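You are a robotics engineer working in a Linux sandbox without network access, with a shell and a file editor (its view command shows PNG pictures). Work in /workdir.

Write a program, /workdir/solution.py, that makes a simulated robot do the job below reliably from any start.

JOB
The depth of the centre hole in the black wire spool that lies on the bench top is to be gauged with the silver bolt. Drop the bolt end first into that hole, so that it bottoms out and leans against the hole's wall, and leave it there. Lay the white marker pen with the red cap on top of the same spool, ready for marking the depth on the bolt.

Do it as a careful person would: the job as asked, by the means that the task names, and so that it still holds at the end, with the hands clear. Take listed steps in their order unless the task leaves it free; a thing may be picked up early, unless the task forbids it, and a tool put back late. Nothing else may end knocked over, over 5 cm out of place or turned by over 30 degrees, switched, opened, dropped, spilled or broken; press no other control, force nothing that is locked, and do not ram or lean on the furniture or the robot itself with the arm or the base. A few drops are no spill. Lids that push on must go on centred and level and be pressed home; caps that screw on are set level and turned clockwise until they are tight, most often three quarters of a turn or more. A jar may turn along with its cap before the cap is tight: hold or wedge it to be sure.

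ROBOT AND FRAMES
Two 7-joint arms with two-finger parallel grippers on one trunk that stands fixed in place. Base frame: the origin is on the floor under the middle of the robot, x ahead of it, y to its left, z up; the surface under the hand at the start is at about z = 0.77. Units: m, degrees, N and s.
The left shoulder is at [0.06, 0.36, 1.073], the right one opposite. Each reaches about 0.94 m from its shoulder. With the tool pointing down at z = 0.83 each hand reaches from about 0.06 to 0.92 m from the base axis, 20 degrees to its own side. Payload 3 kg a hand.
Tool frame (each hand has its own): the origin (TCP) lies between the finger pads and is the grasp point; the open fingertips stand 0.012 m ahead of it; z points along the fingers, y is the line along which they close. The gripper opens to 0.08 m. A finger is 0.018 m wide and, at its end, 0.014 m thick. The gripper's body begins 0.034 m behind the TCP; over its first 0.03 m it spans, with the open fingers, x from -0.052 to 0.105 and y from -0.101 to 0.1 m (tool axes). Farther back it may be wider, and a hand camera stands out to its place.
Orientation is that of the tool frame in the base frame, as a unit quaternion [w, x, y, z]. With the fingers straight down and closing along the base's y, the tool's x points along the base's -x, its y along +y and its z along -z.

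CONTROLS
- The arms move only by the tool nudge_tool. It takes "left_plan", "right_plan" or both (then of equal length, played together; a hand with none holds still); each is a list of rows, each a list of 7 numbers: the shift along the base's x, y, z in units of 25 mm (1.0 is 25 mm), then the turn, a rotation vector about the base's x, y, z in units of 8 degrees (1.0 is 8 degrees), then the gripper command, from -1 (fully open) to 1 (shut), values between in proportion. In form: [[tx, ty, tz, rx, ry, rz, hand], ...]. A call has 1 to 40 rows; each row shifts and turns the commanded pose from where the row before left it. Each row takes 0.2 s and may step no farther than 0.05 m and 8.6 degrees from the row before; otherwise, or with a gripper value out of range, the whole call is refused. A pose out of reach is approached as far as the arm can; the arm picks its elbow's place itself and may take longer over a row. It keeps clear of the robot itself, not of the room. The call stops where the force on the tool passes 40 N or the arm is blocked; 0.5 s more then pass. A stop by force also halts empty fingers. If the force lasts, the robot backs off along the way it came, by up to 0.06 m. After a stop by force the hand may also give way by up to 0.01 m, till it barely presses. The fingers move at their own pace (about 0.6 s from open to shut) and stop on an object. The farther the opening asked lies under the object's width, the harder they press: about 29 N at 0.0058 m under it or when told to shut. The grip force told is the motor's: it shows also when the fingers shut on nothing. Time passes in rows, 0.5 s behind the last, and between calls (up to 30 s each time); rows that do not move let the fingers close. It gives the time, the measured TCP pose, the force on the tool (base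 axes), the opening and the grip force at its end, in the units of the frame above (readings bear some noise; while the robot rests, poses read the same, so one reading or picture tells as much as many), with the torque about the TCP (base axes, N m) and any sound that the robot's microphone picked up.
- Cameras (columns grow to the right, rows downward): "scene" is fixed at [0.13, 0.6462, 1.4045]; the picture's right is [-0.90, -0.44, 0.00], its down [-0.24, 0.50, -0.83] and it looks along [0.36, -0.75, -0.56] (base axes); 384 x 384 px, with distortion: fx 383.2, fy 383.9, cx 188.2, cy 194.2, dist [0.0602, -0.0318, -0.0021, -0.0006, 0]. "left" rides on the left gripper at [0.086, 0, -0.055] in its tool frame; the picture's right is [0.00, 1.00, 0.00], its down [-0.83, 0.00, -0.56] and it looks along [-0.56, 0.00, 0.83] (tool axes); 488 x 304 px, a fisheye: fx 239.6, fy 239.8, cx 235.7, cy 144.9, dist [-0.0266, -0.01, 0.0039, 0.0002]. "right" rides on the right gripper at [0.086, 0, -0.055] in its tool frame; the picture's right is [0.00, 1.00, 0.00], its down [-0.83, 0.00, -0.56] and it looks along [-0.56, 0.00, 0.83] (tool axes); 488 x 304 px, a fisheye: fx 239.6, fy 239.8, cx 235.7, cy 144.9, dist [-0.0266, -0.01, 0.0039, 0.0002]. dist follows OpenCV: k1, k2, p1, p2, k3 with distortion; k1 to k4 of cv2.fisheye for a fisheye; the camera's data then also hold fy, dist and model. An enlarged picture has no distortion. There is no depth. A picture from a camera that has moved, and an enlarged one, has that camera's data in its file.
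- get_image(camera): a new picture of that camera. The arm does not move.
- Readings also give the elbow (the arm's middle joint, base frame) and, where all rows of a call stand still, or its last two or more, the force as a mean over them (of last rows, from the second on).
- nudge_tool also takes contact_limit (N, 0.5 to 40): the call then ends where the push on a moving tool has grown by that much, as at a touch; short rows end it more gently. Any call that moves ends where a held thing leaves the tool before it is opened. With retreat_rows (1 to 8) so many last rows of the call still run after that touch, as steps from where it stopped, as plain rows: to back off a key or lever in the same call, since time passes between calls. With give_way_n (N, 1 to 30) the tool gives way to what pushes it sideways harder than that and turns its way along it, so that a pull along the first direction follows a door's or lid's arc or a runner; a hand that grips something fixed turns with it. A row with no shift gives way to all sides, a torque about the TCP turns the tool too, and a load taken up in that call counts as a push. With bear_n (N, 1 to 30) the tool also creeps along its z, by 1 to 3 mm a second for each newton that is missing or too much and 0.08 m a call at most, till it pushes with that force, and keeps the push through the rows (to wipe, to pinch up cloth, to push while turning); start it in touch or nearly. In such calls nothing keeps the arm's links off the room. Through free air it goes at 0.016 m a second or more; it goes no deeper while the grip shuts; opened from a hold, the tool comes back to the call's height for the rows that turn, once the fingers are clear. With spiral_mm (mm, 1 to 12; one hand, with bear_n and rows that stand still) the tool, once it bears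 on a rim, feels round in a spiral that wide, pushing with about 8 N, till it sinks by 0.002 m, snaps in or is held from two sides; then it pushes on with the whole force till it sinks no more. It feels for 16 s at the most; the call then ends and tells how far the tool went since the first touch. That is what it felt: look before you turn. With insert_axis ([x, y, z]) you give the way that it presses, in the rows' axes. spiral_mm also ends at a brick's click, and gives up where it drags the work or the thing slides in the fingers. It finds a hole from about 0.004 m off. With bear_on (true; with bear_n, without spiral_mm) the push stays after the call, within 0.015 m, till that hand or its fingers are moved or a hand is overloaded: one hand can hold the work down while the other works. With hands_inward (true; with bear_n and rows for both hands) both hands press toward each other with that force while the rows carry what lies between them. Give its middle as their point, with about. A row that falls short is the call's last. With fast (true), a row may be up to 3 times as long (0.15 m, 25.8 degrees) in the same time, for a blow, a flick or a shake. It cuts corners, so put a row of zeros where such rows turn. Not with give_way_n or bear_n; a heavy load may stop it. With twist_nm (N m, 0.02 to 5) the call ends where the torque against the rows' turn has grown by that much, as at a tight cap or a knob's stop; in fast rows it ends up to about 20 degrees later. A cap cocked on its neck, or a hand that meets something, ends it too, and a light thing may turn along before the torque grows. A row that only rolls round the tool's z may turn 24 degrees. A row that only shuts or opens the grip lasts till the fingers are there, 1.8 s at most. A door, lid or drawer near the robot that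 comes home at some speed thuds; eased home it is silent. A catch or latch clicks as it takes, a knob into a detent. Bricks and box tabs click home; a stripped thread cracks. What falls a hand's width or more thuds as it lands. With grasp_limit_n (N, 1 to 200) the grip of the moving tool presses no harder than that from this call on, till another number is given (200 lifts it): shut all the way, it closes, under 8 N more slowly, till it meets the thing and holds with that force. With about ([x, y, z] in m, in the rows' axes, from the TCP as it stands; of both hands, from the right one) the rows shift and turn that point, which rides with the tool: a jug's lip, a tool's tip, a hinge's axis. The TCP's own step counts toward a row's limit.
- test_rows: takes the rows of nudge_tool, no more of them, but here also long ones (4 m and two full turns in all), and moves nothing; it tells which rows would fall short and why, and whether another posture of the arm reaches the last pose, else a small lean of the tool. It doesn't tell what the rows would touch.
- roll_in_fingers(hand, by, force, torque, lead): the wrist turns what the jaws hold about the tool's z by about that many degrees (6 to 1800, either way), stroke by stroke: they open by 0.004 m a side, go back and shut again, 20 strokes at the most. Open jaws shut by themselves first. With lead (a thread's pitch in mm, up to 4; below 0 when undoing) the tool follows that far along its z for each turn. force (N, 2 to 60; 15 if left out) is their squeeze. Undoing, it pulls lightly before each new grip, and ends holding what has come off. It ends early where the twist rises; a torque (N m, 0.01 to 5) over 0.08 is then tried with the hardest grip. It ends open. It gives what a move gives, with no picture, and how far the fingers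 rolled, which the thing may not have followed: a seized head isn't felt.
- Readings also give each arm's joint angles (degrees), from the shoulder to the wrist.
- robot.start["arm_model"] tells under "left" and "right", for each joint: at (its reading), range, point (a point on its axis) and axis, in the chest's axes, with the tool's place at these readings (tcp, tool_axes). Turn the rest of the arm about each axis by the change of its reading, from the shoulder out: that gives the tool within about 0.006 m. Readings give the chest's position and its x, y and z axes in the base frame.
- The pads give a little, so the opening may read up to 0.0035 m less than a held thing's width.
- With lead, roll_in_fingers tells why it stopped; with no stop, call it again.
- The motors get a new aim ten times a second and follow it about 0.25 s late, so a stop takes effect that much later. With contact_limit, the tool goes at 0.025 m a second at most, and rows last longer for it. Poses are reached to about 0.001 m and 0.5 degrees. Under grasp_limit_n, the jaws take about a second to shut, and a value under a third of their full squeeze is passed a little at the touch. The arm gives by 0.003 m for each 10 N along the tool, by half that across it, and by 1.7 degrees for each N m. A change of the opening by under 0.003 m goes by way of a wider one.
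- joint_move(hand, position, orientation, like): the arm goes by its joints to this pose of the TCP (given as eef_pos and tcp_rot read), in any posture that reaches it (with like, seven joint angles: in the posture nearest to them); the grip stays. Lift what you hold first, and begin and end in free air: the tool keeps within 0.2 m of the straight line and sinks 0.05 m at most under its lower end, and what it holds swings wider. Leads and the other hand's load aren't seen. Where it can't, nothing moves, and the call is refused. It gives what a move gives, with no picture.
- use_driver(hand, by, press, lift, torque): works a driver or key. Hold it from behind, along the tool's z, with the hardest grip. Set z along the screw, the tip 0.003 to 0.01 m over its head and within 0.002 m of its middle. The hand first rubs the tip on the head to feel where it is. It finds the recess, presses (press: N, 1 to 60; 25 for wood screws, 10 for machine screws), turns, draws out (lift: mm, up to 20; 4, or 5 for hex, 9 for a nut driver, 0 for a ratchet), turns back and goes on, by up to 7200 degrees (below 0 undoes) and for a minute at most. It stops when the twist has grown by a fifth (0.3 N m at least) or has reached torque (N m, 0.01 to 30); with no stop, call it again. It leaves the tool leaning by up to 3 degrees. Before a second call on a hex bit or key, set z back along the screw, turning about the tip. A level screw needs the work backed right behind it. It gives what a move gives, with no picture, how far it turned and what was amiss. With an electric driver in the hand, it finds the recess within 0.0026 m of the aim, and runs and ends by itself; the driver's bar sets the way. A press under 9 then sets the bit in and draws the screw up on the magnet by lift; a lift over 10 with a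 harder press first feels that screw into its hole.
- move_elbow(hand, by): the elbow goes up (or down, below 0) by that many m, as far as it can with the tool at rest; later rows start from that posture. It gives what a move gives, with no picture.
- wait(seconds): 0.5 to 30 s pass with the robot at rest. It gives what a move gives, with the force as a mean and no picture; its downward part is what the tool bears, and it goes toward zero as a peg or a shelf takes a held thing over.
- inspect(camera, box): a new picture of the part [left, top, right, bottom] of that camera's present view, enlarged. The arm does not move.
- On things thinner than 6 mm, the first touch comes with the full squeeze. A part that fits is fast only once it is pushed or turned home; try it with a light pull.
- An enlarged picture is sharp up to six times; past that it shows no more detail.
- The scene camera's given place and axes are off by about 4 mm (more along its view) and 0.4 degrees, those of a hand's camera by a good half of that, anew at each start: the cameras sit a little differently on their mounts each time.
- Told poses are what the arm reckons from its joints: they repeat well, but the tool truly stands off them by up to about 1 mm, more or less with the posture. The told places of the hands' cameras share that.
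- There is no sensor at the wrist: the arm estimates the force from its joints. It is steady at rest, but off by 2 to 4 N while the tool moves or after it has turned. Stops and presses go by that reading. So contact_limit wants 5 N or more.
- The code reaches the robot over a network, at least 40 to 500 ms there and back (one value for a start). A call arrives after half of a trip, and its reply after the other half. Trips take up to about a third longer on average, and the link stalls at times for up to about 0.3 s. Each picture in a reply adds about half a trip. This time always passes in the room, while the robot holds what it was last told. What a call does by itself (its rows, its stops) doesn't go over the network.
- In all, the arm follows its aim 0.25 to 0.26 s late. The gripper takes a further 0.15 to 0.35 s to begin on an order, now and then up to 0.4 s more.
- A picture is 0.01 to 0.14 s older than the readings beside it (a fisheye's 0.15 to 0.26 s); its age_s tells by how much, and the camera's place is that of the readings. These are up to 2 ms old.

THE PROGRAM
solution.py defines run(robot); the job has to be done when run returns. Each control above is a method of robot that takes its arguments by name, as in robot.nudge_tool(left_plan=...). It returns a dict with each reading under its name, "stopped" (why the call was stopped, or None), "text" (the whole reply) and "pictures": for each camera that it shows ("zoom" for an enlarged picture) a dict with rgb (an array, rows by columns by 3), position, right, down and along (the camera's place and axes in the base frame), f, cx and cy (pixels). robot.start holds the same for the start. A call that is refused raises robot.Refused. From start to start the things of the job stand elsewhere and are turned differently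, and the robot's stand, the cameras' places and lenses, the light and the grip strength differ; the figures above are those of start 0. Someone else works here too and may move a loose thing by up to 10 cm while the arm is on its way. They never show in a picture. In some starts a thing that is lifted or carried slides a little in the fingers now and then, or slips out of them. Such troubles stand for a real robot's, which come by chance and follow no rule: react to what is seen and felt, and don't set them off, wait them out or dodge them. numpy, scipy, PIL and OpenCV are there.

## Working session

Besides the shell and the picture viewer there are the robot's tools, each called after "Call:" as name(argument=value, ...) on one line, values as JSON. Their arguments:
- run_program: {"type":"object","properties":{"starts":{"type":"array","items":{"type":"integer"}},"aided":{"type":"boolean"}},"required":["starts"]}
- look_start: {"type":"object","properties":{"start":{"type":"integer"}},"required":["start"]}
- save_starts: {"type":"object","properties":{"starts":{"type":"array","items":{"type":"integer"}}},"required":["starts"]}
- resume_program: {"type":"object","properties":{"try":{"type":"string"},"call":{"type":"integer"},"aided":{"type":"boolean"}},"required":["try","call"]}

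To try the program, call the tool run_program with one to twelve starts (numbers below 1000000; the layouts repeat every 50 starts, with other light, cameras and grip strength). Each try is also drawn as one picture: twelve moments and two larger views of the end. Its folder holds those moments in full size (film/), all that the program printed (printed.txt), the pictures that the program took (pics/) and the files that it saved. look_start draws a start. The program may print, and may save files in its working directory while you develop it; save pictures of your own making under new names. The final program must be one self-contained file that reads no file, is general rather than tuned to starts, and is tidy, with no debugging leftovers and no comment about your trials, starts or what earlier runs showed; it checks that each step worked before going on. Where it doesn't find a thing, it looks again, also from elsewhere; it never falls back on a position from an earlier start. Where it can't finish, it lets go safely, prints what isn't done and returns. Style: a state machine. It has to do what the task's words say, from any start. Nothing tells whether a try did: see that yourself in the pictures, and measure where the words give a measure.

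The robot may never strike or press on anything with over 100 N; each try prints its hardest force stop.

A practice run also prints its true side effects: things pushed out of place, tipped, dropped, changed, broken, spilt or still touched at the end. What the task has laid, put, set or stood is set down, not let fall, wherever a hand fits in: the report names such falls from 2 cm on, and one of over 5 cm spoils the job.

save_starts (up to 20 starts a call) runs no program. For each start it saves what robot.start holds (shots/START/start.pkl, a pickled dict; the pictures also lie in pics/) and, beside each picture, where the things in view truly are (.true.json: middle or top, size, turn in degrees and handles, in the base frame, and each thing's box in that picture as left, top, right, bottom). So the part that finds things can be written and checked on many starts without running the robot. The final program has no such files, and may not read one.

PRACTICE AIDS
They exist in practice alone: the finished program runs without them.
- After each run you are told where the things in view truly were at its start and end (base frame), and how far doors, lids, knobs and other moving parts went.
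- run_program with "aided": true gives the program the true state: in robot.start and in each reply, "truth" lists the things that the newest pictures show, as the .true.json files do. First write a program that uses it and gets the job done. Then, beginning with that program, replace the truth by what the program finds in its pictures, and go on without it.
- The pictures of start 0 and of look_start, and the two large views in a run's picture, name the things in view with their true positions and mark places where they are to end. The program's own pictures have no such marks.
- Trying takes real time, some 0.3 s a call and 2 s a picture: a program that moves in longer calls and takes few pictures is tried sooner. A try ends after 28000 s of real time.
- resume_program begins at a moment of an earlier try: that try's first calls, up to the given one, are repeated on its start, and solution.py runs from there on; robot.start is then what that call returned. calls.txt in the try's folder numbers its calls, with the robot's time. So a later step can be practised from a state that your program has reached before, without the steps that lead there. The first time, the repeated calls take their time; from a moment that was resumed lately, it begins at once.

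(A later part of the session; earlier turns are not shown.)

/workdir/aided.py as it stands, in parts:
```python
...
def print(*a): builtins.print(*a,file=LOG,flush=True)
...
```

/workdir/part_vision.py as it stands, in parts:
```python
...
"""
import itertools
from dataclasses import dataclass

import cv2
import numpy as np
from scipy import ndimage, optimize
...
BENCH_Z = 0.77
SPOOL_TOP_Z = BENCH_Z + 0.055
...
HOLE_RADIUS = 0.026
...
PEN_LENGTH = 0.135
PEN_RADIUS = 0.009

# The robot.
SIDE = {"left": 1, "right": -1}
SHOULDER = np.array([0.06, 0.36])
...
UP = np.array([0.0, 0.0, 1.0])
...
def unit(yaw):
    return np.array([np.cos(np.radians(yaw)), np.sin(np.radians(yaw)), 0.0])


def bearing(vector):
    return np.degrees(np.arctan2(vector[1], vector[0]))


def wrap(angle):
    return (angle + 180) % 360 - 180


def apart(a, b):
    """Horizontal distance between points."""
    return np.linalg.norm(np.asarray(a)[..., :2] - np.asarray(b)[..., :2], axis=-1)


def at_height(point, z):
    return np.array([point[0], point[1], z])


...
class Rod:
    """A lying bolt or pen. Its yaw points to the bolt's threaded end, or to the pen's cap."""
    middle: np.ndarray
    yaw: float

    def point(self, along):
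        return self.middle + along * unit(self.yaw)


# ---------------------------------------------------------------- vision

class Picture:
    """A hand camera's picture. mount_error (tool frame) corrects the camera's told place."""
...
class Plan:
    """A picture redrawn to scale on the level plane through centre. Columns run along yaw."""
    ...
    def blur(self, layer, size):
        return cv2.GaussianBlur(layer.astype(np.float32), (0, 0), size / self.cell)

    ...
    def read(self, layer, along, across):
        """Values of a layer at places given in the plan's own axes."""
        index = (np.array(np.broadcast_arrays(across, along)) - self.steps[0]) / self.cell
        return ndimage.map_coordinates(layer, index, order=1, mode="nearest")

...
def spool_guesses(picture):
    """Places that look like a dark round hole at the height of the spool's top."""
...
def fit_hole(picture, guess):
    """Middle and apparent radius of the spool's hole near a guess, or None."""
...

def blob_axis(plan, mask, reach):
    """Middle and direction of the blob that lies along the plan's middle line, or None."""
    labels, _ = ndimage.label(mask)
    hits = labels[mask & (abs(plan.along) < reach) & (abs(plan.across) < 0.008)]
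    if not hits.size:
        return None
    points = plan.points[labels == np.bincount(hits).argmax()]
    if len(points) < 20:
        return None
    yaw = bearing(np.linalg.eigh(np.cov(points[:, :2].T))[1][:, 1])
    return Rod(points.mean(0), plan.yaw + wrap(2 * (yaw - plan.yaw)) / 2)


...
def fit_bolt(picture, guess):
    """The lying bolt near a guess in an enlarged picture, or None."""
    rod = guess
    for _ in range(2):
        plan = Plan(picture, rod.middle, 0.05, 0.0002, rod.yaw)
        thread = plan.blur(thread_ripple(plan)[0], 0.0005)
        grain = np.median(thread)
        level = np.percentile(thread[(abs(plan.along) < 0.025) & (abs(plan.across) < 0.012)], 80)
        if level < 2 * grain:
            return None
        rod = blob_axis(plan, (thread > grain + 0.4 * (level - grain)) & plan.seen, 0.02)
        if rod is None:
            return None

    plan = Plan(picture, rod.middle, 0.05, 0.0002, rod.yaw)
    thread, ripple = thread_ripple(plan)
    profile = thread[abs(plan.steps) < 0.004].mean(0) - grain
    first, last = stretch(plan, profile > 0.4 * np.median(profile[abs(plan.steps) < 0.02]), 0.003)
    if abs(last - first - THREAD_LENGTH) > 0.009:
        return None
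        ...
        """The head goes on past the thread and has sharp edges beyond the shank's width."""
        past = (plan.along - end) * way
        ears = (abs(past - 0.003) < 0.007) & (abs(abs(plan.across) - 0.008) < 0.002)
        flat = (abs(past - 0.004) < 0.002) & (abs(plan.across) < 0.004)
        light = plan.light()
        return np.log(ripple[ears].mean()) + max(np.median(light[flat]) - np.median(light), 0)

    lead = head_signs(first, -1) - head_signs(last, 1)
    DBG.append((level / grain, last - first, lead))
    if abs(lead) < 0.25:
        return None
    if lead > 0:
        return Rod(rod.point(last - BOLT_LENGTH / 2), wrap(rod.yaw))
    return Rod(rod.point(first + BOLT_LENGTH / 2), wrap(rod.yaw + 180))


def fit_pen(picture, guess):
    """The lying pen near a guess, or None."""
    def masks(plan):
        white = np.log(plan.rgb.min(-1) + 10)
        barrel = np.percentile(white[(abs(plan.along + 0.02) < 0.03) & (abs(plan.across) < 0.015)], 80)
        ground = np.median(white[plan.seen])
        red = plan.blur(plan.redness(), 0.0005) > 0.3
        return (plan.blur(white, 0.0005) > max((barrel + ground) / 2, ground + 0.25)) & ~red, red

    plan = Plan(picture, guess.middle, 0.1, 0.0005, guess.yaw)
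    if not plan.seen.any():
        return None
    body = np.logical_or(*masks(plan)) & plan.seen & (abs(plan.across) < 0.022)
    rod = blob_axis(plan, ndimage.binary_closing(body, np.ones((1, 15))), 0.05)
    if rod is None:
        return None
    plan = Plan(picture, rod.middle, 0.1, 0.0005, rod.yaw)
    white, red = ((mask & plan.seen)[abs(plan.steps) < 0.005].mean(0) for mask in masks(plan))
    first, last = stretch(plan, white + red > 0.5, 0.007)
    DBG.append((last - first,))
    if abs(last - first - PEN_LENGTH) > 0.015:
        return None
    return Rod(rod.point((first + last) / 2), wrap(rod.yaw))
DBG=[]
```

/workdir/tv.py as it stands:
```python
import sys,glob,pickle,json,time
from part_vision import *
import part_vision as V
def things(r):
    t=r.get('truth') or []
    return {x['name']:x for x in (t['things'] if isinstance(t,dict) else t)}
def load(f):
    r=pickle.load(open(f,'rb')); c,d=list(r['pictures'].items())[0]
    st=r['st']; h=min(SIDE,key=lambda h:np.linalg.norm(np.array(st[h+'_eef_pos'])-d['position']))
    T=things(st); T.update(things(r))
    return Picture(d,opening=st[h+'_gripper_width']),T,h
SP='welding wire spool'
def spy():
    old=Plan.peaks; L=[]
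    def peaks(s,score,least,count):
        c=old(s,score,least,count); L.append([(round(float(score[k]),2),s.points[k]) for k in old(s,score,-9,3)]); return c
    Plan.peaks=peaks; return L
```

View /workdir/m1.png

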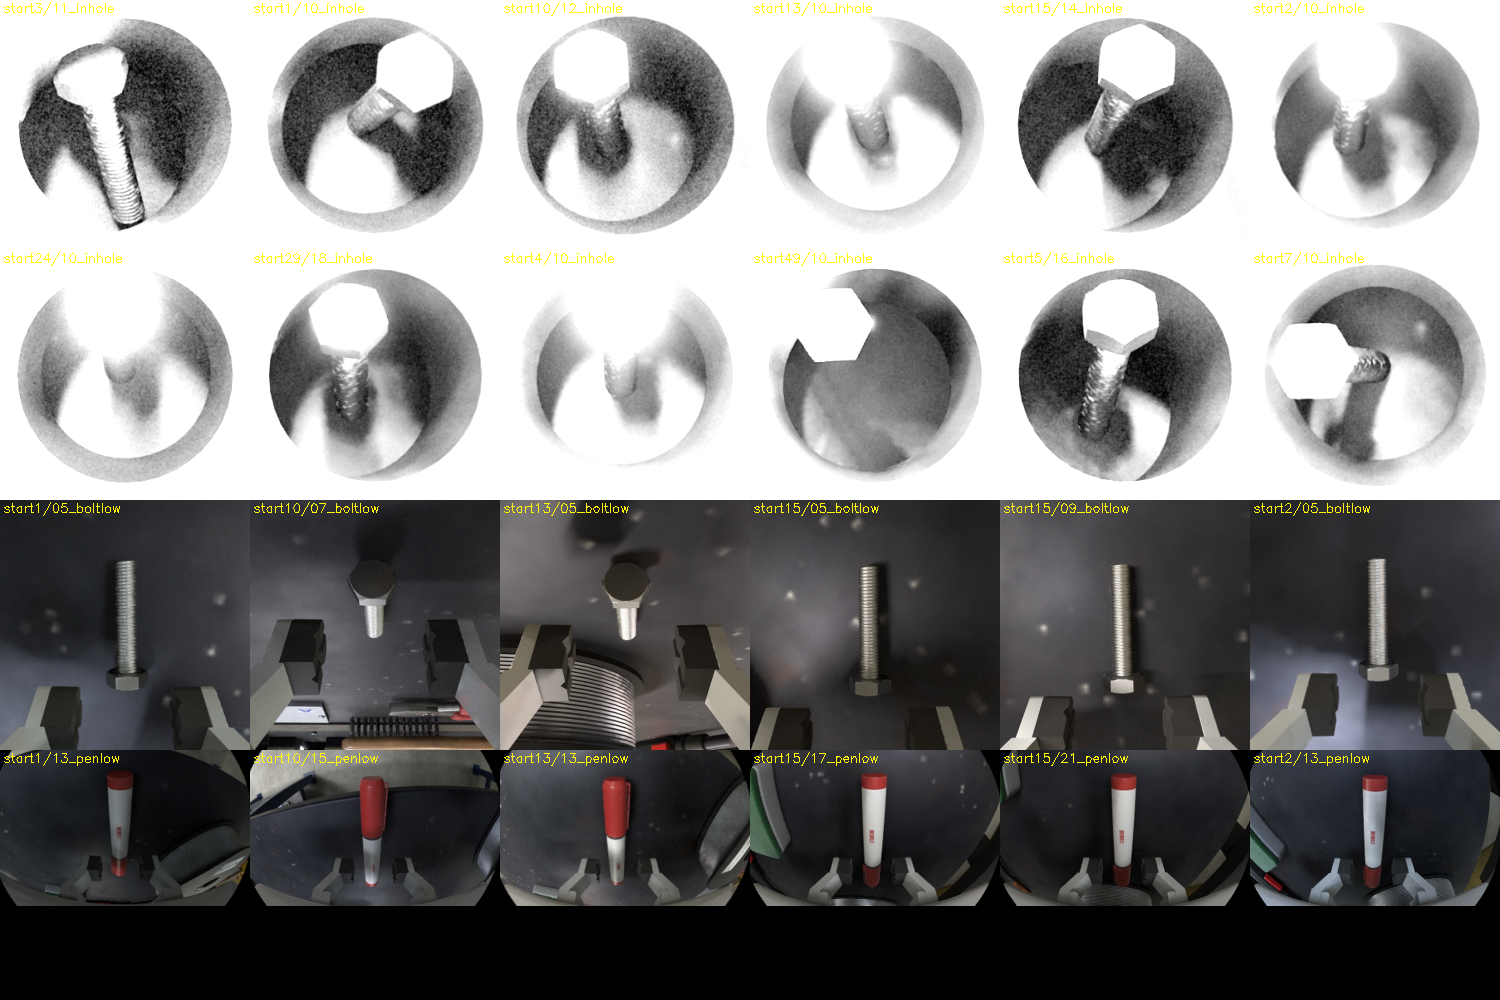

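```bash
cd /workdir; python - <<'E'
s=open('part_vision.py').read()
s=s[:s.index('def fit_pen(')]
s=s.replace("    DBG.append((level / grain, last - first, lead))\n","")
s=s.replace("import itertools\nfrom dataclasses import dataclass\n","import itertools\nfrom collections import Counter\nfrom dataclasses import dataclass\nfrom enum import Enum, auto\n")
s=s.replace("PEN_RADIUS = 0.009\n","PEN_RADIUS = 0.009\nCAP_OFFSET = 0.043          # from the pen's middle to the middle of its red cap\nPLUG_OFFSET = -0.0635       # and to the middle of the red plug at its other end\n")
s=s.replace("""    yaw: float

    def point(self, along):
        return self.middle + along * unit(self.yaw)
""","""    yaw: float
    slope: float = 0.0

    def point(self, along):
        slope = np.radians(self.slope)
        return self.middle + along * (np.cos(slope) * unit(self.yaw) + np.sin(slope) * UP)
""")
s=s.replace("""    for _ in range(2):
        plan = Plan(picture, rod.middle, 0.05, 0.0002, rod.yaw)""","""    for half_width in (0.025, 0.007):
        plan = Plan(picture, rod.middle, 0.05, 0.0002, rod.yaw)""")
s=s.replace("""        rod = blob_axis(plan, (thread > grain + 0.4 * (level - grain)) & plan.seen, 0.02)
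""","""        threaded = (thread > grain + 0.4 * (level - grain)) & (abs(plan.across) < half_width)
        rod = blob_axis(plan, threaded & plan.seen)
""").replace("def blob_axis(plan, mask, reach)","def blob_axis(plan, mask)").replace("< reach)","< 0.02)")
s+='''def bolt_lies_at(picture, bolt):
    """Whether the bright shank still shows where it was found."""
    plan = Plan(picture, bolt.middle, 0.04, 0.0005, bolt.yaw)
    light = plan.blur(plan.light(), 0.001)
    along = np.linspace(0.0, 0.022, 8)[:, None]
    shank = plan.read(light, along, np.linspace(-0.003, 0.003, 5)).max(1)
    beside = plan.read(light, along, np.array([-0.009, 0.009])).max(1)
    return np.median(shank - beside) > 0.15


def pen_lies_at(picture, pen):
    """Whether the red cap and the white barrel still show where they were found."""
    def redness(along):
        return np.median(Plan(picture, pen.point(along), 0.004, 0.001).redness())

    return min(map(redness, (0.04, 0.055))) > 0.15 + max(map(redness, (-0.04, 0.0)))


def pen_marks(picture, guess):
    """Where the pen's red cap and red plug appear on the level plane of a guess, or None."""
    plan = Plan(picture, guess.middle, 0.11, 0.0005, guess.yaw)
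    red = plan.blur(plan.redness(), 0.0005) * plan.seen
    level = np.percentile(red[(abs(plan.along - CAP_OFFSET) < 0.02) & (abs(plan.across) < 0.015)], 85)
    labels, count = ndimage.label(ndimage.binary_opening(red > max(0.6 * level, 0.2), np.ones((5, 5))))
    blobs = [plan.points[labels == label] for label in range(1, count + 1)]
    marks = []
    for offset, areas in ((CAP_OFFSET, (450e-6, 2200e-6)), (PLUG_OFFSET, (40e-6, 600e-6))):
        middles = [blob.mean(0) for blob in blobs if areas[0] < len(blob) * plan.cell ** 2 < areas[1]]
        misses = [apart(middle, guess.point(offset)) for middle in middles]
        if not misses or min(misses) > 0.04:
            return None
        marks.append(middles[np.argmin(misses)])
    return marks


def pen_from_marks(cap, plug):
    axis = (cap - plug) / np.linalg.norm(cap - plug)
    middle = (cap + plug - axis * (CAP_OFFSET + PLUG_OFFSET)) / 2
    return Rod(middle, bearing(axis), np.degrees(np.arcsin(axis[2])))


def fit_pen(pictures, guess):
    """The pen near a guess from two pictures taken side by side, or None. It may be propped up."""
    marks = [pen_marks(picture, guess) for picture in pictures]
    if any(found is None for found in marks):
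        return None
    first, second = (picture.eye for picture in pictures)
    ends = []
    for a, b in zip(*marks):
        depth = np.linalg.lstsq(np.column_stack([a - first, second - b]), second - first, rcond=None)[0][0]
        ends.append(first + depth * (a - first))
    if abs(np.linalg.norm(ends[0] - ends[1]) - (CAP_OFFSET - PLUG_OFFSET)) > 0.012:
        return None
    for z in (BENCH_Z + PEN_RADIUS, SPOOL_TOP_Z + PEN_RADIUS):
        if all(abs(end[2] - z) < 0.01 for end in ends):
            ends = [first + (end - first) * (z - first[2]) / (end[2] - first[2]) for end in ends]
    return pen_from_marks(*ends)


def bolt_in_hole(picture, hole):
    """Seen from straight above: the bolt's head and whether the bolt leans on the wall, or None."""
    plan = Plan(picture, hole, 0.04, 0.00015)
    inside = apart(plan.points, hole) < HOLE_RADIUS - 0.001
    grey = plan.blur(plan.rgb.mean(-1), 0.0003) * inside
    brightest = np.unravel_index(plan.blur(grey, 0.004).argmax(), grey.shape)
    near = apart(plan.points, plan.points[brightest])
    level = np.median(grey[near < 0.005])
    if level + 10 < 1.6 * (np.median(grey[inside & (abs(near - 0.014) < 0.001)]) + 10):
        return None
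    head = plan.points[(grey > 0.6 * level) & (near < 0.012)].mean(0)

    # A leaning bolt shows its thread beside the head; an upright one hides it beneath.
    light = plan.light()
    texture = abs(plan.blur(light, 0.00015) - plan.blur(light, 0.0004))
    texture = abs(texture - 0) if False else texture
    distance, across = np.meshgrid(np.linspace(0.0125, 0.018, 24), np.linspace(-0.003, 0.003, 24))
    strips = []
    for yaw in bearing(hole - head) + np.arange(-60, 61, 6):
        offsets = head - hole + distance[..., None] * unit(yaw) + across[..., None] * unit(yaw + 90)
        strips.append(np.median(plan.read(texture, offsets[..., 0], offsets[..., 1])))
    thread = max(strips) / np.percentile(strips, 30)
    return head, apart(head, hole) > HOLE_RADIUS - 0.013 and thread > 1.6, thread
'''
open('part_vision.py','w').write(s)
E
cat > t5.py <<'E'
from tv import *
for f in sorted(glob.glob('runs/00[67]*/*inhole.pkl'))+sorted(glob.glob('runs/007_start21/*finalz.pkl')):
    p,T,h=load(f); S=at_height(T[SP]['centre'],SPOOL_TOP_Z); c,r=fit_hole(p,S); b=bolt_in_hole(p,c)
    print(f[9:-4],b and (round(apart(b[0],c)*1e3,1),b[1],round(b[2],2)),round(apart(T['bolt']['centre'],S)*1e3,1))
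d=pickle.load(open('runs/004_start0/spoolz.pkl','rb'))['pictures']['zoom']; p=Picture(d); print('empty',bolt_in_hole(p,fit_hole(p,np.array([.48,.05,.825]))[0]))
for n,k,fn in(('bolt','boltlow',bolt_lies_at),('marker pen','penlow',pen_lies_at)):
    o=''
    for f in sorted(glob.glob(f'runs/007*/*{k}.pkl')):
        p,T,h=load(f); r=Rod(np.array(T[n]['centre']),T[n]['yaw'])
        o+=' '+''.join(str(int(fn(p,Rod(r.middle+a*unit(r.yaw)+b*unit(r.yaw+90),r.yaw)))) for a,b in((0,0),(0,.012),(0,-.012),(.03,0),(-.03,0)))
    print(n,o)
o=''
for f in sorted(glob.glob('runs/00[67]*/*penview.pkl')):
    p,T,h=load(f); t=T['marker pen']; r=Rod(np.array(t['centre']),t['yaw']); m=pen_marks(p,r); q=pen_from_marks(*m)
    o+=f" [{apart(*m)*1e3:.0f} {(q.middle-r.middle)@unit(r.yaw)*1e3:.1f} {wrap(q.yaw-r.yaw):.1f}]"
print(o)
for k in('overhole','penover'):
  o=''
  for f in sorted(glob.glob(f'runs/00[7]*/*{k}.pkl')):
    p,T,h=load(f); S=at_height(T[SP]['centre'],SPOOL_TOP_Z); x=fit_hole(p,S); o+=f" {x and round(apart(x[0],S)*1e3,1)}/{len(spool_guesses(p))}"
  print(k,o)
E
python t5.py
```

```text
start0/11_inhole (np.float64(15.8), np.True_, np.float32(2.42)) 2.0
start3/11_inhole (np.float64(8.6), np.False_, np.float32(2.81)) 2.2
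start1/10_inhole (np.float64(16.3), np.False_, np.float32(1.12)) 8.5
start10/12_inhole (np.float64(16.8), np.False_, np.float32(1.3)) 5.8
start13/10_inhole (np.float64(16.9), np.True_, np.float32(2.24)) 5.8
start15/14_inhole (np.float64(15.8), np.True_, np.float32(1.92)) 7.3
start2/10_inhole (np.float64(16.1), np.True_, np.float32(3.61)) 7.2
start24/10_inhole (np.float64(16.3), np.False_, np.float32(1.46)) 8.1
start29/18_inhole (np.float64(15.6), np.True_, np.float32(3.72)) 7.2
start4/10_inhole (np.float64(16.4), np.True_, np.float32(2.86)) 7.3
start49/10_inhole (np.float64(15.8), np.False_, np.float32(1.3)) 15.0
start5/16_inhole (np.float64(15.6), np.True_, np.float32(2.22)) 5.4
start7/10_inhole (np.float64(16.0), np.True_, np.float32(4.03)) 8.1
start21/24_finalz None 207.5
empty None
bolt  10001 10000 10000 10001 10001 10001 10001 10001 10001 10001 10000 10000 10000 10000 10001 10000 10001 10001 10001
marker pen  10000 10100 11001 11010 11000 11010 10000 11000 10000 10000 10000 10000 10100
 [111 -2.0 2.4] [111 -2.3 2.9] [110 2.2 -2.2] [110 1.5 -1.5] [110 -0.3 -3.0] [111 0.8 -0.6] [111 -2.3 -0.5] [113 2.6 1.5] [113 2.0 2.0] [112 3.5 2.0] [110 1.0 -3.1] [110 0.4 -1.2] [110 -1.6 -0.3] [111 1.2 -2.4] [109 0.8 0.1] [110 2.2 -2.3] [112 2.4 -0.7]
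overhole  2.0/2 None/0 None/2 2.9/1 1.6/1 None/0 None/1 1.8/2 None/0 4.1/1 9.0/2
penover  3.0/2 1.8/1 2.9/1 None/0 0.6/1 2.7/1 3.2/2 None/1 4.9/1 2.6/1 1.2/1 1.2/1 2.3/1
```

```bash
cd /workdir && ls && cat part_vision.py
```

```text
aided.py
base.py
m1.png
m2.png
mont.py
part_vision.py
pics
pk.py
runs
shots
solution.py
start0
summ.py
survey.py
t1.py
t2.py
t3.py
t4.py
t5.py
tv.py
"""Gauge the spool's centre hole with the bolt, then lay the marker pen on the spool.

Lengths are in metres and angles in degrees. Places are in the base frame unless
a name or a comment says otherwise.
"""
import itertools
from collections import Counter
from dataclasses import dataclass
from enum import Enum, auto

import cv2
import numpy as np
from scipy import ndimage, optimize
from scipy.spatial.transform import Rotation

# The things of the job.
BENCH_Z = 0.77
SPOOL_TOP_Z = BENCH_Z + 0.055
SPOOL_RADIUS = 0.1
HOLE_RADIUS = 0.026
BOLT_LENGTH = 0.058
THREAD_LENGTH = 0.05
THREAD_PITCH = 0.0015
HEAD_OFFSET = 0.0255        # from the bolt's middle to the middle of its head
HEAD_RADIUS = 0.0085        # across the flats
PEN_LENGTH = 0.135
PEN_RADIUS = 0.009
CAP_OFFSET = 0.043          # from the pen's middle to the middle of its red cap
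PLUG_OFFSET = -0.0635       # and to the middle of the red plug at its other end

# The robot.
SIDE = {"left": 1, "right": -1}
SHOULDER = np.array([0.06, 0.36])
CAMERA_PLACE = np.array([0.086, 0.0, -0.055])                                   # tool frame
CAMERA_AXES = np.array([[0, 1, 0], [-0.826, 0, -0.563], [-0.563, 0, 0.826]])    # right, down, along
FULL_OPENING = 0.08
UP = np.array([0.0, 0.0, 1.0])
FINGERS_DOWN = np.diag([-1.0, 1.0, -1.0])


# ---------------------------------------------------------------- geometry

def unit(yaw):
    return np.array([np.cos(np.radians(yaw)), np.sin(np.radians(yaw)), 0.0])


def bearing(vector):
    return np.degrees(np.arctan2(vector[1], vector[0]))


def wrap(angle):
    return (angle + 180) % 360 - 180


def apart(a, b):
    """Horizontal distance between points."""
    return np.linalg.norm(np.asarray(a)[..., :2] - np.asarray(b)[..., :2], axis=-1)


def at_height(point, z):
    return np.array([point[0], point[1], z])


def frame(angles):
    """Tool axes for (yaw, pitch, roll). Zero is fingers down; a positive pitch raises the camera."""
    yaw, pitch, roll = angles
    return Rotation.from_euler("ZXY", [yaw, roll, pitch], degrees=True).as_matrix() @ FINGERS_DOWN


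def block(xs, ys, zs):
    """Points that fill the ranges xs and ys at each of the depths zs."""
    spans = [np.linspace(a, b, int((b - a) / 0.006) + 2) for a, b in (xs, ys)]
    return np.stack(np.meshgrid(*spans, zs), -1).reshape(-1, 3)


def finger_blocks(opening):
    """Pads and shanks of both fingers, in the tool frame."""
    y = opening / 2
    pad = block((-0.009, 0.009), (y, y + 0.0145), (0.012, -0.007))
    shank = np.vstack([block((-0.009, 0.009), (y + 0.008, y + 0.016), (-0.007,)),
                       block((-0.011, 0.011), (y + 0.011, y + 0.026), (-0.022, -0.034))])
    return [pad, shank, pad * [1, -1, 1], shank * [1, -1, 1]]


def hand_points(opening):
    """Outline of fingers, body, rear housing and camera, in the tool frame."""
    body = block((-0.021, 0.021), (-0.103, 0.103), (-0.034, -0.06))
    housing = block((-0.052, -0.02), (-0.017, 0.017), (-0.044, -0.08))
    camera = [block((x, x), (-0.016, 0.016), (z,))
              for x, z in ((0.073, -0.06), (0.091, -0.047), (0.108, -0.068))]
    return np.vstack([*finger_blocks(opening), body, housing, *camera])


@dataclass
class Rod:
    """A lying bolt or pen. Its yaw points to the bolt's threaded end, or to the pen's cap."""
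    middle: np.ndarray
    yaw: float
    slope: float = 0.0

    def point(self, along):
        slope = np.radians(self.slope)
        return self.middle + along * (np.cos(slope) * unit(self.yaw) + np.sin(slope) * UP)


# ---------------------------------------------------------------- vision

class Picture:
    """A hand camera's picture. mount_error (tool frame) corrects the camera's told place."""

    def __init__(self, data, mount_error=(0, 0, 0), opening=FULL_OPENING):
        self.data = data
        self.axes = np.array([data["right"], data["down"], data["along"]])
        self.tool_axes = self.axes.T @ CAMERA_AXES
        self.tcp = data["position"] - self.tool_axes @ CAMERA_PLACE
        self.eye = data["position"] + self.tool_axes @ mount_error
        self.opening = opening

    def project(self, points):
        x, y, z = np.moveaxis((points - self.eye) @ self.axes.T, -1, 0)
        if self.data.get("model") == "fisheye":
            r = np.hypot(x, y) + 1e-9
            t = np.minimum(np.arctan2(r, z), 1.5)
            scale = t * np.polyval([*self.data["dist"][::-1], 1], t * t) / r
        else:
            scale = 1 / np.maximum(z, 1e-3)
        f = self.data["f"]
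        return np.stack([self.data["cx"] + f * x * scale,
                         self.data["cy"] + self.data.get("fy", f) * y * scale], -1)

    def sample(self, points):
        """Colours at a grid of points, and which of them the camera sees past its own hand."""
        rgb = self.data["rgb"].astype(np.float32)
        pixels = self.project(points).astype(np.float32)
        clear = np.ones(rgb.shape[:2], np.uint8)
        for part in finger_blocks(self.opening):
            outline = self.project(part @ self.tool_axes.T + self.tcp).astype(np.int32)
            cv2.fillConvexPoly(clear, cv2.convexHull(outline), 0)
        right, down, along = np.moveaxis((points - self.eye) @ self.axes.T, -1, 0)
        seen = cv2.remap(clear, pixels, None, cv2.INTER_NEAREST) > 0
        seen &= (down < 0.62 * along) & (np.hypot(right, down) < 1.7 * along)
        return cv2.remap(rgb, pixels, None, cv2.INTER_LINEAR, borderMode=cv2.BORDER_REPLICATE), seen


class Plan:
    """A picture redrawn to scale on the level plane through centre. Columns run along yaw."""

    def __init__(self, picture, centre, half, cell, yaw=0.0):
        self.centre, self.cell, self.yaw = centre, cell, yaw
        self.steps = np.arange(-round(half / cell), round(half / cell) + 1) * cell
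        self.along, self.across = np.meshgrid(self.steps, self.steps)
        self.points = self.place(self.along[..., None], self.across[..., None])
        self.rgb, self.seen = picture.sample(self.points)

    def place(self, along, across):
        return self.centre + along * unit(self.yaw) + across * unit(self.yaw + 90)

    def blur(self, layer, size):
        return cv2.GaussianBlur(layer.astype(np.float32), (0, 0), size / self.cell)

    def light(self):
        """Log brightness, so that contrasts don't depend on the exposure."""
        return np.log(self.rgb.mean(-1) + 10)

    def redness(self):
        red, green, blue = np.moveaxis(self.rgb, -1, 0)
        return (red - np.maximum(green, blue) - np.maximum(green - blue, 0)) / (red + 20)

    def read(self, layer, along, across):
        """Values of a layer at places given in the plan's own axes."""
        index = (np.array(np.broadcast_arrays(across, along)) - self.steps[0]) / self.cell
        return ndimage.map_coordinates(layer, index, order=1, mode="nearest")

    def shifted(self, layer, yaw, along, across=0.0):
        """For each cell, the layer's value at that offset from it."""
        dx, dy, _ = np.round((along * unit(yaw) + across * unit(yaw + 90)) / self.cell).astype(int)
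        return np.roll(layer, (-dy, -dx), (0, 1))

    def peaks(self, score, least, count):
        """Cells of the best local maxima."""
        score = np.where(self.seen, score, -np.inf)
        cells = []
        while len(cells) < count and score.max() > least:
            cells.append(np.unravel_index(score.argmax(), score.shape))
            score[apart(self.points, self.points[cells[-1]]) < 0.04] = -np.inf
        return cells


def spool_guesses(picture):
    """Places that look like a dark round hole at the height of the spool's top."""
    plan = Plan(picture, at_height(picture.eye, SPOOL_TOP_Z), 0.5, 0.002)
    dy, dx = np.gradient(plan.blur(plan.light(), 0.002))
    strength = np.hypot(dx, dy) + 0.03
    score = np.mean([plan.shifted((dx * unit(yaw)[0] + dy * unit(yaw)[1]) / strength, yaw, HOLE_RADIUS)
                     for yaw in range(0, 360, 10)], 0)
    return [plan.points[cell] for cell in plan.peaks(score, 0.6, 3)]


def fit_hole(picture, guess):
    """Middle and apparent radius of the spool's hole near a guess, or None."""
    plan = Plan(picture, guess, 0.045, 0.0004)
    light = plan.blur(plan.light(), 0.0005)
    radii = np.arange(0.016, 0.036, 0.0001)
    spokes = np.array([unit(yaw)[:2] for yaw in range(0, 360, 4)])
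    along, across = spokes.T[..., None] * radii
    rise = np.gradient(plan.read(np.exp(light), along, across), axis=1)
    rise *= plan.read(ndimage.minimum_filter(plan.seen, 7).astype(float), along, across) > 0.5
    edge_radii = radii[rise.argmax(1)]
    inside, outside = (plan.read(light, *(spokes.T * (edge_radii + step))) for step in (-0.003, 0.003))
    edge = (spokes * edge_radii[:, None])[outside - inside > 0.25]
    if len(edge) < len(spokes) / 2:
        return None

    def misfit(circle):
        return apart(edge, circle) - circle[2]

    circle = np.array([0, 0, HOLE_RADIUS])
    for scale in (0.002, 0.0003):
        circle = optimize.least_squares(misfit, circle, loss="cauchy", f_scale=scale, x_scale=0.001).x
    if np.sum(abs(misfit(circle)) < 0.001) < len(spokes) / 2 or abs(circle[2] - HOLE_RADIUS) > 0.003:
        return None
    return plan.place(*circle[:2]), circle[2]


def bolt_likeness(plan):
    """Returns a function of yaw that scores each cell as the middle of a short, thin, bright bar."""
    light = plan.blur(plan.light(), 0.002)
    grey = plan.blur(np.log(plan.rgb.min(-1) + 10), 0.002)

    def score(yaw):
        bar = np.sort([plan.shifted(grey, yaw, s) for s in np.linspace(-0.019, 0.019, 5)], 0)
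        ring = [(s, t) for s in (-0.015, 0, 0.015) for t in (-0.011, 0.011)] + [(-0.04, 0), (0.04, 0)]
        around = np.sort([plan.shifted(light, yaw, s, t) for s, t in ring], 0)
        return bar[:2].mean(0) - around[-2:].mean(0)

    return score


def pen_likeness(plan):
    """Returns a function of yaw that scores each cell as the middle of a white bar with a red cap."""
    red = plan.blur(plan.redness(), 0.002)
    white = plan.blur(np.log(plan.rgb.min(-1) + 10), 0.002)

    def score(yaw):
        cap = np.min([plan.shifted(red, yaw, s) for s in (0.03, 0.042, 0.054)], 0)
        barrel = np.min([plan.shifted(white, yaw, s) for s in (-0.048, -0.036, 0.0, 0.008)], 0)
        beside = np.median([plan.shifted(white, yaw, s, t)
                            for s in (-0.045, 0.0, 0.04) for t in (-0.02, 0.02)], 0)
        return np.minimum(cap, 0.6 * (barrel - beside))

    return score


def rod_guesses(picture, likeness, spool):
    """Likely rods on the bench and on the spool's top, the best first."""
    found = []
    on_bench = Plan(picture, at_height(picture.eye, BENCH_Z + PEN_RADIUS), 0.44, 0.002)
    on_spool = Plan(picture, spool + PEN_RADIUS * UP, 0.18, 0.002)
    share = (picture.eye[2] - on_spool.centre[2]) / (picture.eye[2] - on_bench.centre[2])
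    on_bench.seen &= apart(picture.eye + share * (on_bench.points - picture.eye), spool) > SPOOL_RADIUS
    on_spool.seen &= apart(on_spool.points, spool) < SPOOL_RADIUS
    yaws = np.arange(0, 360, 10)
    for plan in (on_bench, on_spool):
        scores = np.array(list(map(likeness(plan), yaws)))
        best, turn = scores.max(0), yaws[scores.argmax(0)]
        found += [(best[cell], Rod(plan.points[cell], turn[cell])) for cell in plan.peaks(best, 0.17, 3)]
    return [rod for _, rod in sorted(found, key=lambda pair: -pair[0])[:3]]


def blob_axis(plan, mask):
    """Middle and direction of the blob that lies along the plan's middle line, or None."""
    labels, _ = ndimage.label(mask)
    hits = labels[mask & (abs(plan.along) < 0.02) & (abs(plan.across) < 0.008)]
    if not hits.size:
        return None
    points = plan.points[labels == np.bincount(hits).argmax()]
    if len(points) < 20:
        return None
    yaw = bearing(np.linalg.eigh(np.cov(points[:, :2].T))[1][:, 1])
    return Rod(points.mean(0), plan.yaw + wrap(2 * (yaw - plan.yaw)) / 2)


def stretch(plan, inside, bridge):
    """Both ends of the longest run in a profile, with gaps up to the length bridge closed."""
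    labels, count = ndimage.label(ndimage.binary_closing(inside, np.ones(int(bridge / plan.cell))))
    if not count:
        return 0.0, 0.0
    run = plan.steps[labels == 1 + np.bincount(labels)[1:].argmax()]
    return run[0], run[-1]


def thread_ripple(plan):
    """How strongly the brightness ripples along the plan at the thread's pitch."""
    light = plan.blur(plan.light(), 0.0002)
    pitch = round(THREAD_PITCH / plan.cell)
    ripple = cv2.blur(abs(light - cv2.blur(light, (pitch | 1, 1))), (pitch | 1, 3))
    return ndimage.grey_opening(ripple, (1, 3 * pitch)), ripple


def fit_bolt(picture, guess):
    """The lying bolt near a guess in an enlarged picture, or None."""
    rod = guess
    for half_width in (0.025, 0.007):
        plan = Plan(picture, rod.middle, 0.05, 0.0002, rod.yaw)
        thread = plan.blur(thread_ripple(plan)[0], 0.0005)
        grain = np.median(thread)
        level = np.percentile(thread[(abs(plan.along) < 0.025) & (abs(plan.across) < 0.012)], 80)
        if level < 2 * grain:
            return None
        threaded = (thread > grain + 0.4 * (level - grain)) & (abs(plan.across) < half_width)
        rod = blob_axis(plan, threaded & plan.seen)
        if rod is None:
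            return None

    plan = Plan(picture, rod.middle, 0.05, 0.0002, rod.yaw)
    thread, ripple = thread_ripple(plan)
    profile = thread[abs(plan.steps) < 0.004].mean(0) - grain
    first, last = stretch(plan, profile > 0.4 * np.median(profile[abs(plan.steps) < 0.02]), 0.003)
    if abs(last - first - THREAD_LENGTH) > 0.009:
        return None

    def head_signs(end, way):
        """The head goes on past the thread and has sharp edges beyond the shank's width."""
        past = (plan.along - end) * way
        ears = (abs(past - 0.003) < 0.007) & (abs(abs(plan.across) - 0.008) < 0.002)
        flat = (abs(past - 0.004) < 0.002) & (abs(plan.across) < 0.004)
        light = plan.light()
        return np.log(ripple[ears].mean()) + max(np.median(light[flat]) - np.median(light), 0)

    lead = head_signs(first, -1) - head_signs(last, 1)
    if abs(lead) < 0.25:
        return None
    if lead > 0:
        return Rod(rod.point(last - BOLT_LENGTH / 2), wrap(rod.yaw))
    return Rod(rod.point(first + BOLT_LENGTH / 2), wrap(rod.yaw + 180))


def bolt_lies_at(picture, bolt):
    """Whether the bright shank still shows where it was found."""
    plan = Plan(picture, bolt.middle, 0.04, 0.0005, bolt.yaw)
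    light = plan.blur(plan.light(), 0.001)
    along = np.linspace(0.0, 0.022, 8)[:, None]
    shank = plan.read(light, along, np.linspace(-0.003, 0.003, 5)).max(1)
    beside = plan.read(light, along, np.array([-0.009, 0.009])).max(1)
    return np.median(shank - beside) > 0.15


def pen_lies_at(picture, pen):
    """Whether the red cap and the white barrel still show where they were found."""
    def redness(along):
        return np.median(Plan(picture, pen.point(along), 0.004, 0.001).redness())

    return min(map(redness, (0.04, 0.055))) > 0.15 + max(map(redness, (-0.04, 0.0)))


def pen_marks(picture, guess):
    """Where the pen's red cap and red plug appear on the level plane of a guess, or None."""
    plan = Plan(picture, guess.middle, 0.11, 0.0005, guess.yaw)
    red = plan.blur(plan.redness(), 0.0005) * plan.seen
    level = np.percentile(red[(abs(plan.along - CAP_OFFSET) < 0.02) & (abs(plan.across) < 0.015)], 85)
    labels, count = ndimage.label(ndimage.binary_opening(red > max(0.6 * level, 0.2), np.ones((5, 5))))
    blobs = [plan.points[labels == label] for label in range(1, count + 1)]
    marks = []
    for offset, areas in ((CAP_OFFSET, (450e-6, 2200e-6)), (PLUG_OFFSET, (40e-6, 600e-6))):
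        middles = [blob.mean(0) for blob in blobs if areas[0] < len(blob) * plan.cell ** 2 < areas[1]]
        misses = [apart(middle, guess.point(offset)) for middle in middles]
        if not misses or min(misses) > 0.04:
            return None
        marks.append(middles[np.argmin(misses)])
    return marks


def pen_from_marks(cap, plug):
    axis = (cap - plug) / np.linalg.norm(cap - plug)
    middle = (cap + plug - axis * (CAP_OFFSET + PLUG_OFFSET)) / 2
    return Rod(middle, bearing(axis), np.degrees(np.arcsin(axis[2])))


def fit_pen(pictures, guess):
    """The pen near a guess from two pictures taken side by side, or None. It may be propped up."""
    marks = [pen_marks(picture, guess) for picture in pictures]
    if any(found is None for found in marks):
        return None
    first, second = (picture.eye for picture in pictures)
    ends = []
    for a, b in zip(*marks):
        depth = np.linalg.lstsq(np.column_stack([a - first, second - b]), second - first, rcond=None)[0][0]
        ends.append(first + depth * (a - first))
    if abs(np.linalg.norm(ends[0] - ends[1]) - (CAP_OFFSET - PLUG_OFFSET)) > 0.012:
        return None
    for z in (BENCH_Z + PEN_RADIUS, SPOOL_TOP_Z + PEN_RADIUS):
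        if all(abs(end[2] - z) < 0.01 for end in ends):
            ends = [first + (end - first) * (z - first[2]) / (end[2] - first[2]) for end in ends]
    return pen_from_marks(*ends)


def bolt_in_hole(picture, hole):
    """Seen from straight above: the bolt's head and whether the bolt leans on the wall, or None."""
    plan = Plan(picture, hole, 0.04, 0.00015)
    inside = apart(plan.points, hole) < HOLE_RADIUS - 0.001
    grey = plan.blur(plan.rgb.mean(-1), 0.0003) * inside
    brightest = np.unravel_index(plan.blur(grey, 0.004).argmax(), grey.shape)
    near = apart(plan.points, plan.points[brightest])
    level = np.median(grey[near < 0.005])
    if level + 10 < 1.6 * (np.median(grey[inside & (abs(near - 0.014) < 0.001)]) + 10):
        return None
    head = plan.points[(grey > 0.6 * level) & (near < 0.012)].mean(0)

    # A leaning bolt shows its thread beside the head; an upright one hides it beneath.
    light = plan.light()
    texture = abs(plan.blur(light, 0.00015) - plan.blur(light, 0.0004))
    texture = abs(texture - 0) if False else texture
    distance, across = np.meshgrid(np.linspace(0.0125, 0.018, 24), np.linspace(-0.003, 0.003, 24))
    strips = []
    for yaw in bearing(hole - head) + np.arange(-60, 61, 6):
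        offsets = head - hole + distance[..., None] * unit(yaw) + across[..., None] * unit(yaw + 90)
        strips.append(np.median(plan.read(texture, offsets[..., 0], offsets[..., 1])))
    thread = max(strips) / np.percentile(strips, 30)
    return head, apart(head, hole) > HOLE_RADIUS - 0.013 and thread > 1.6, thread
```

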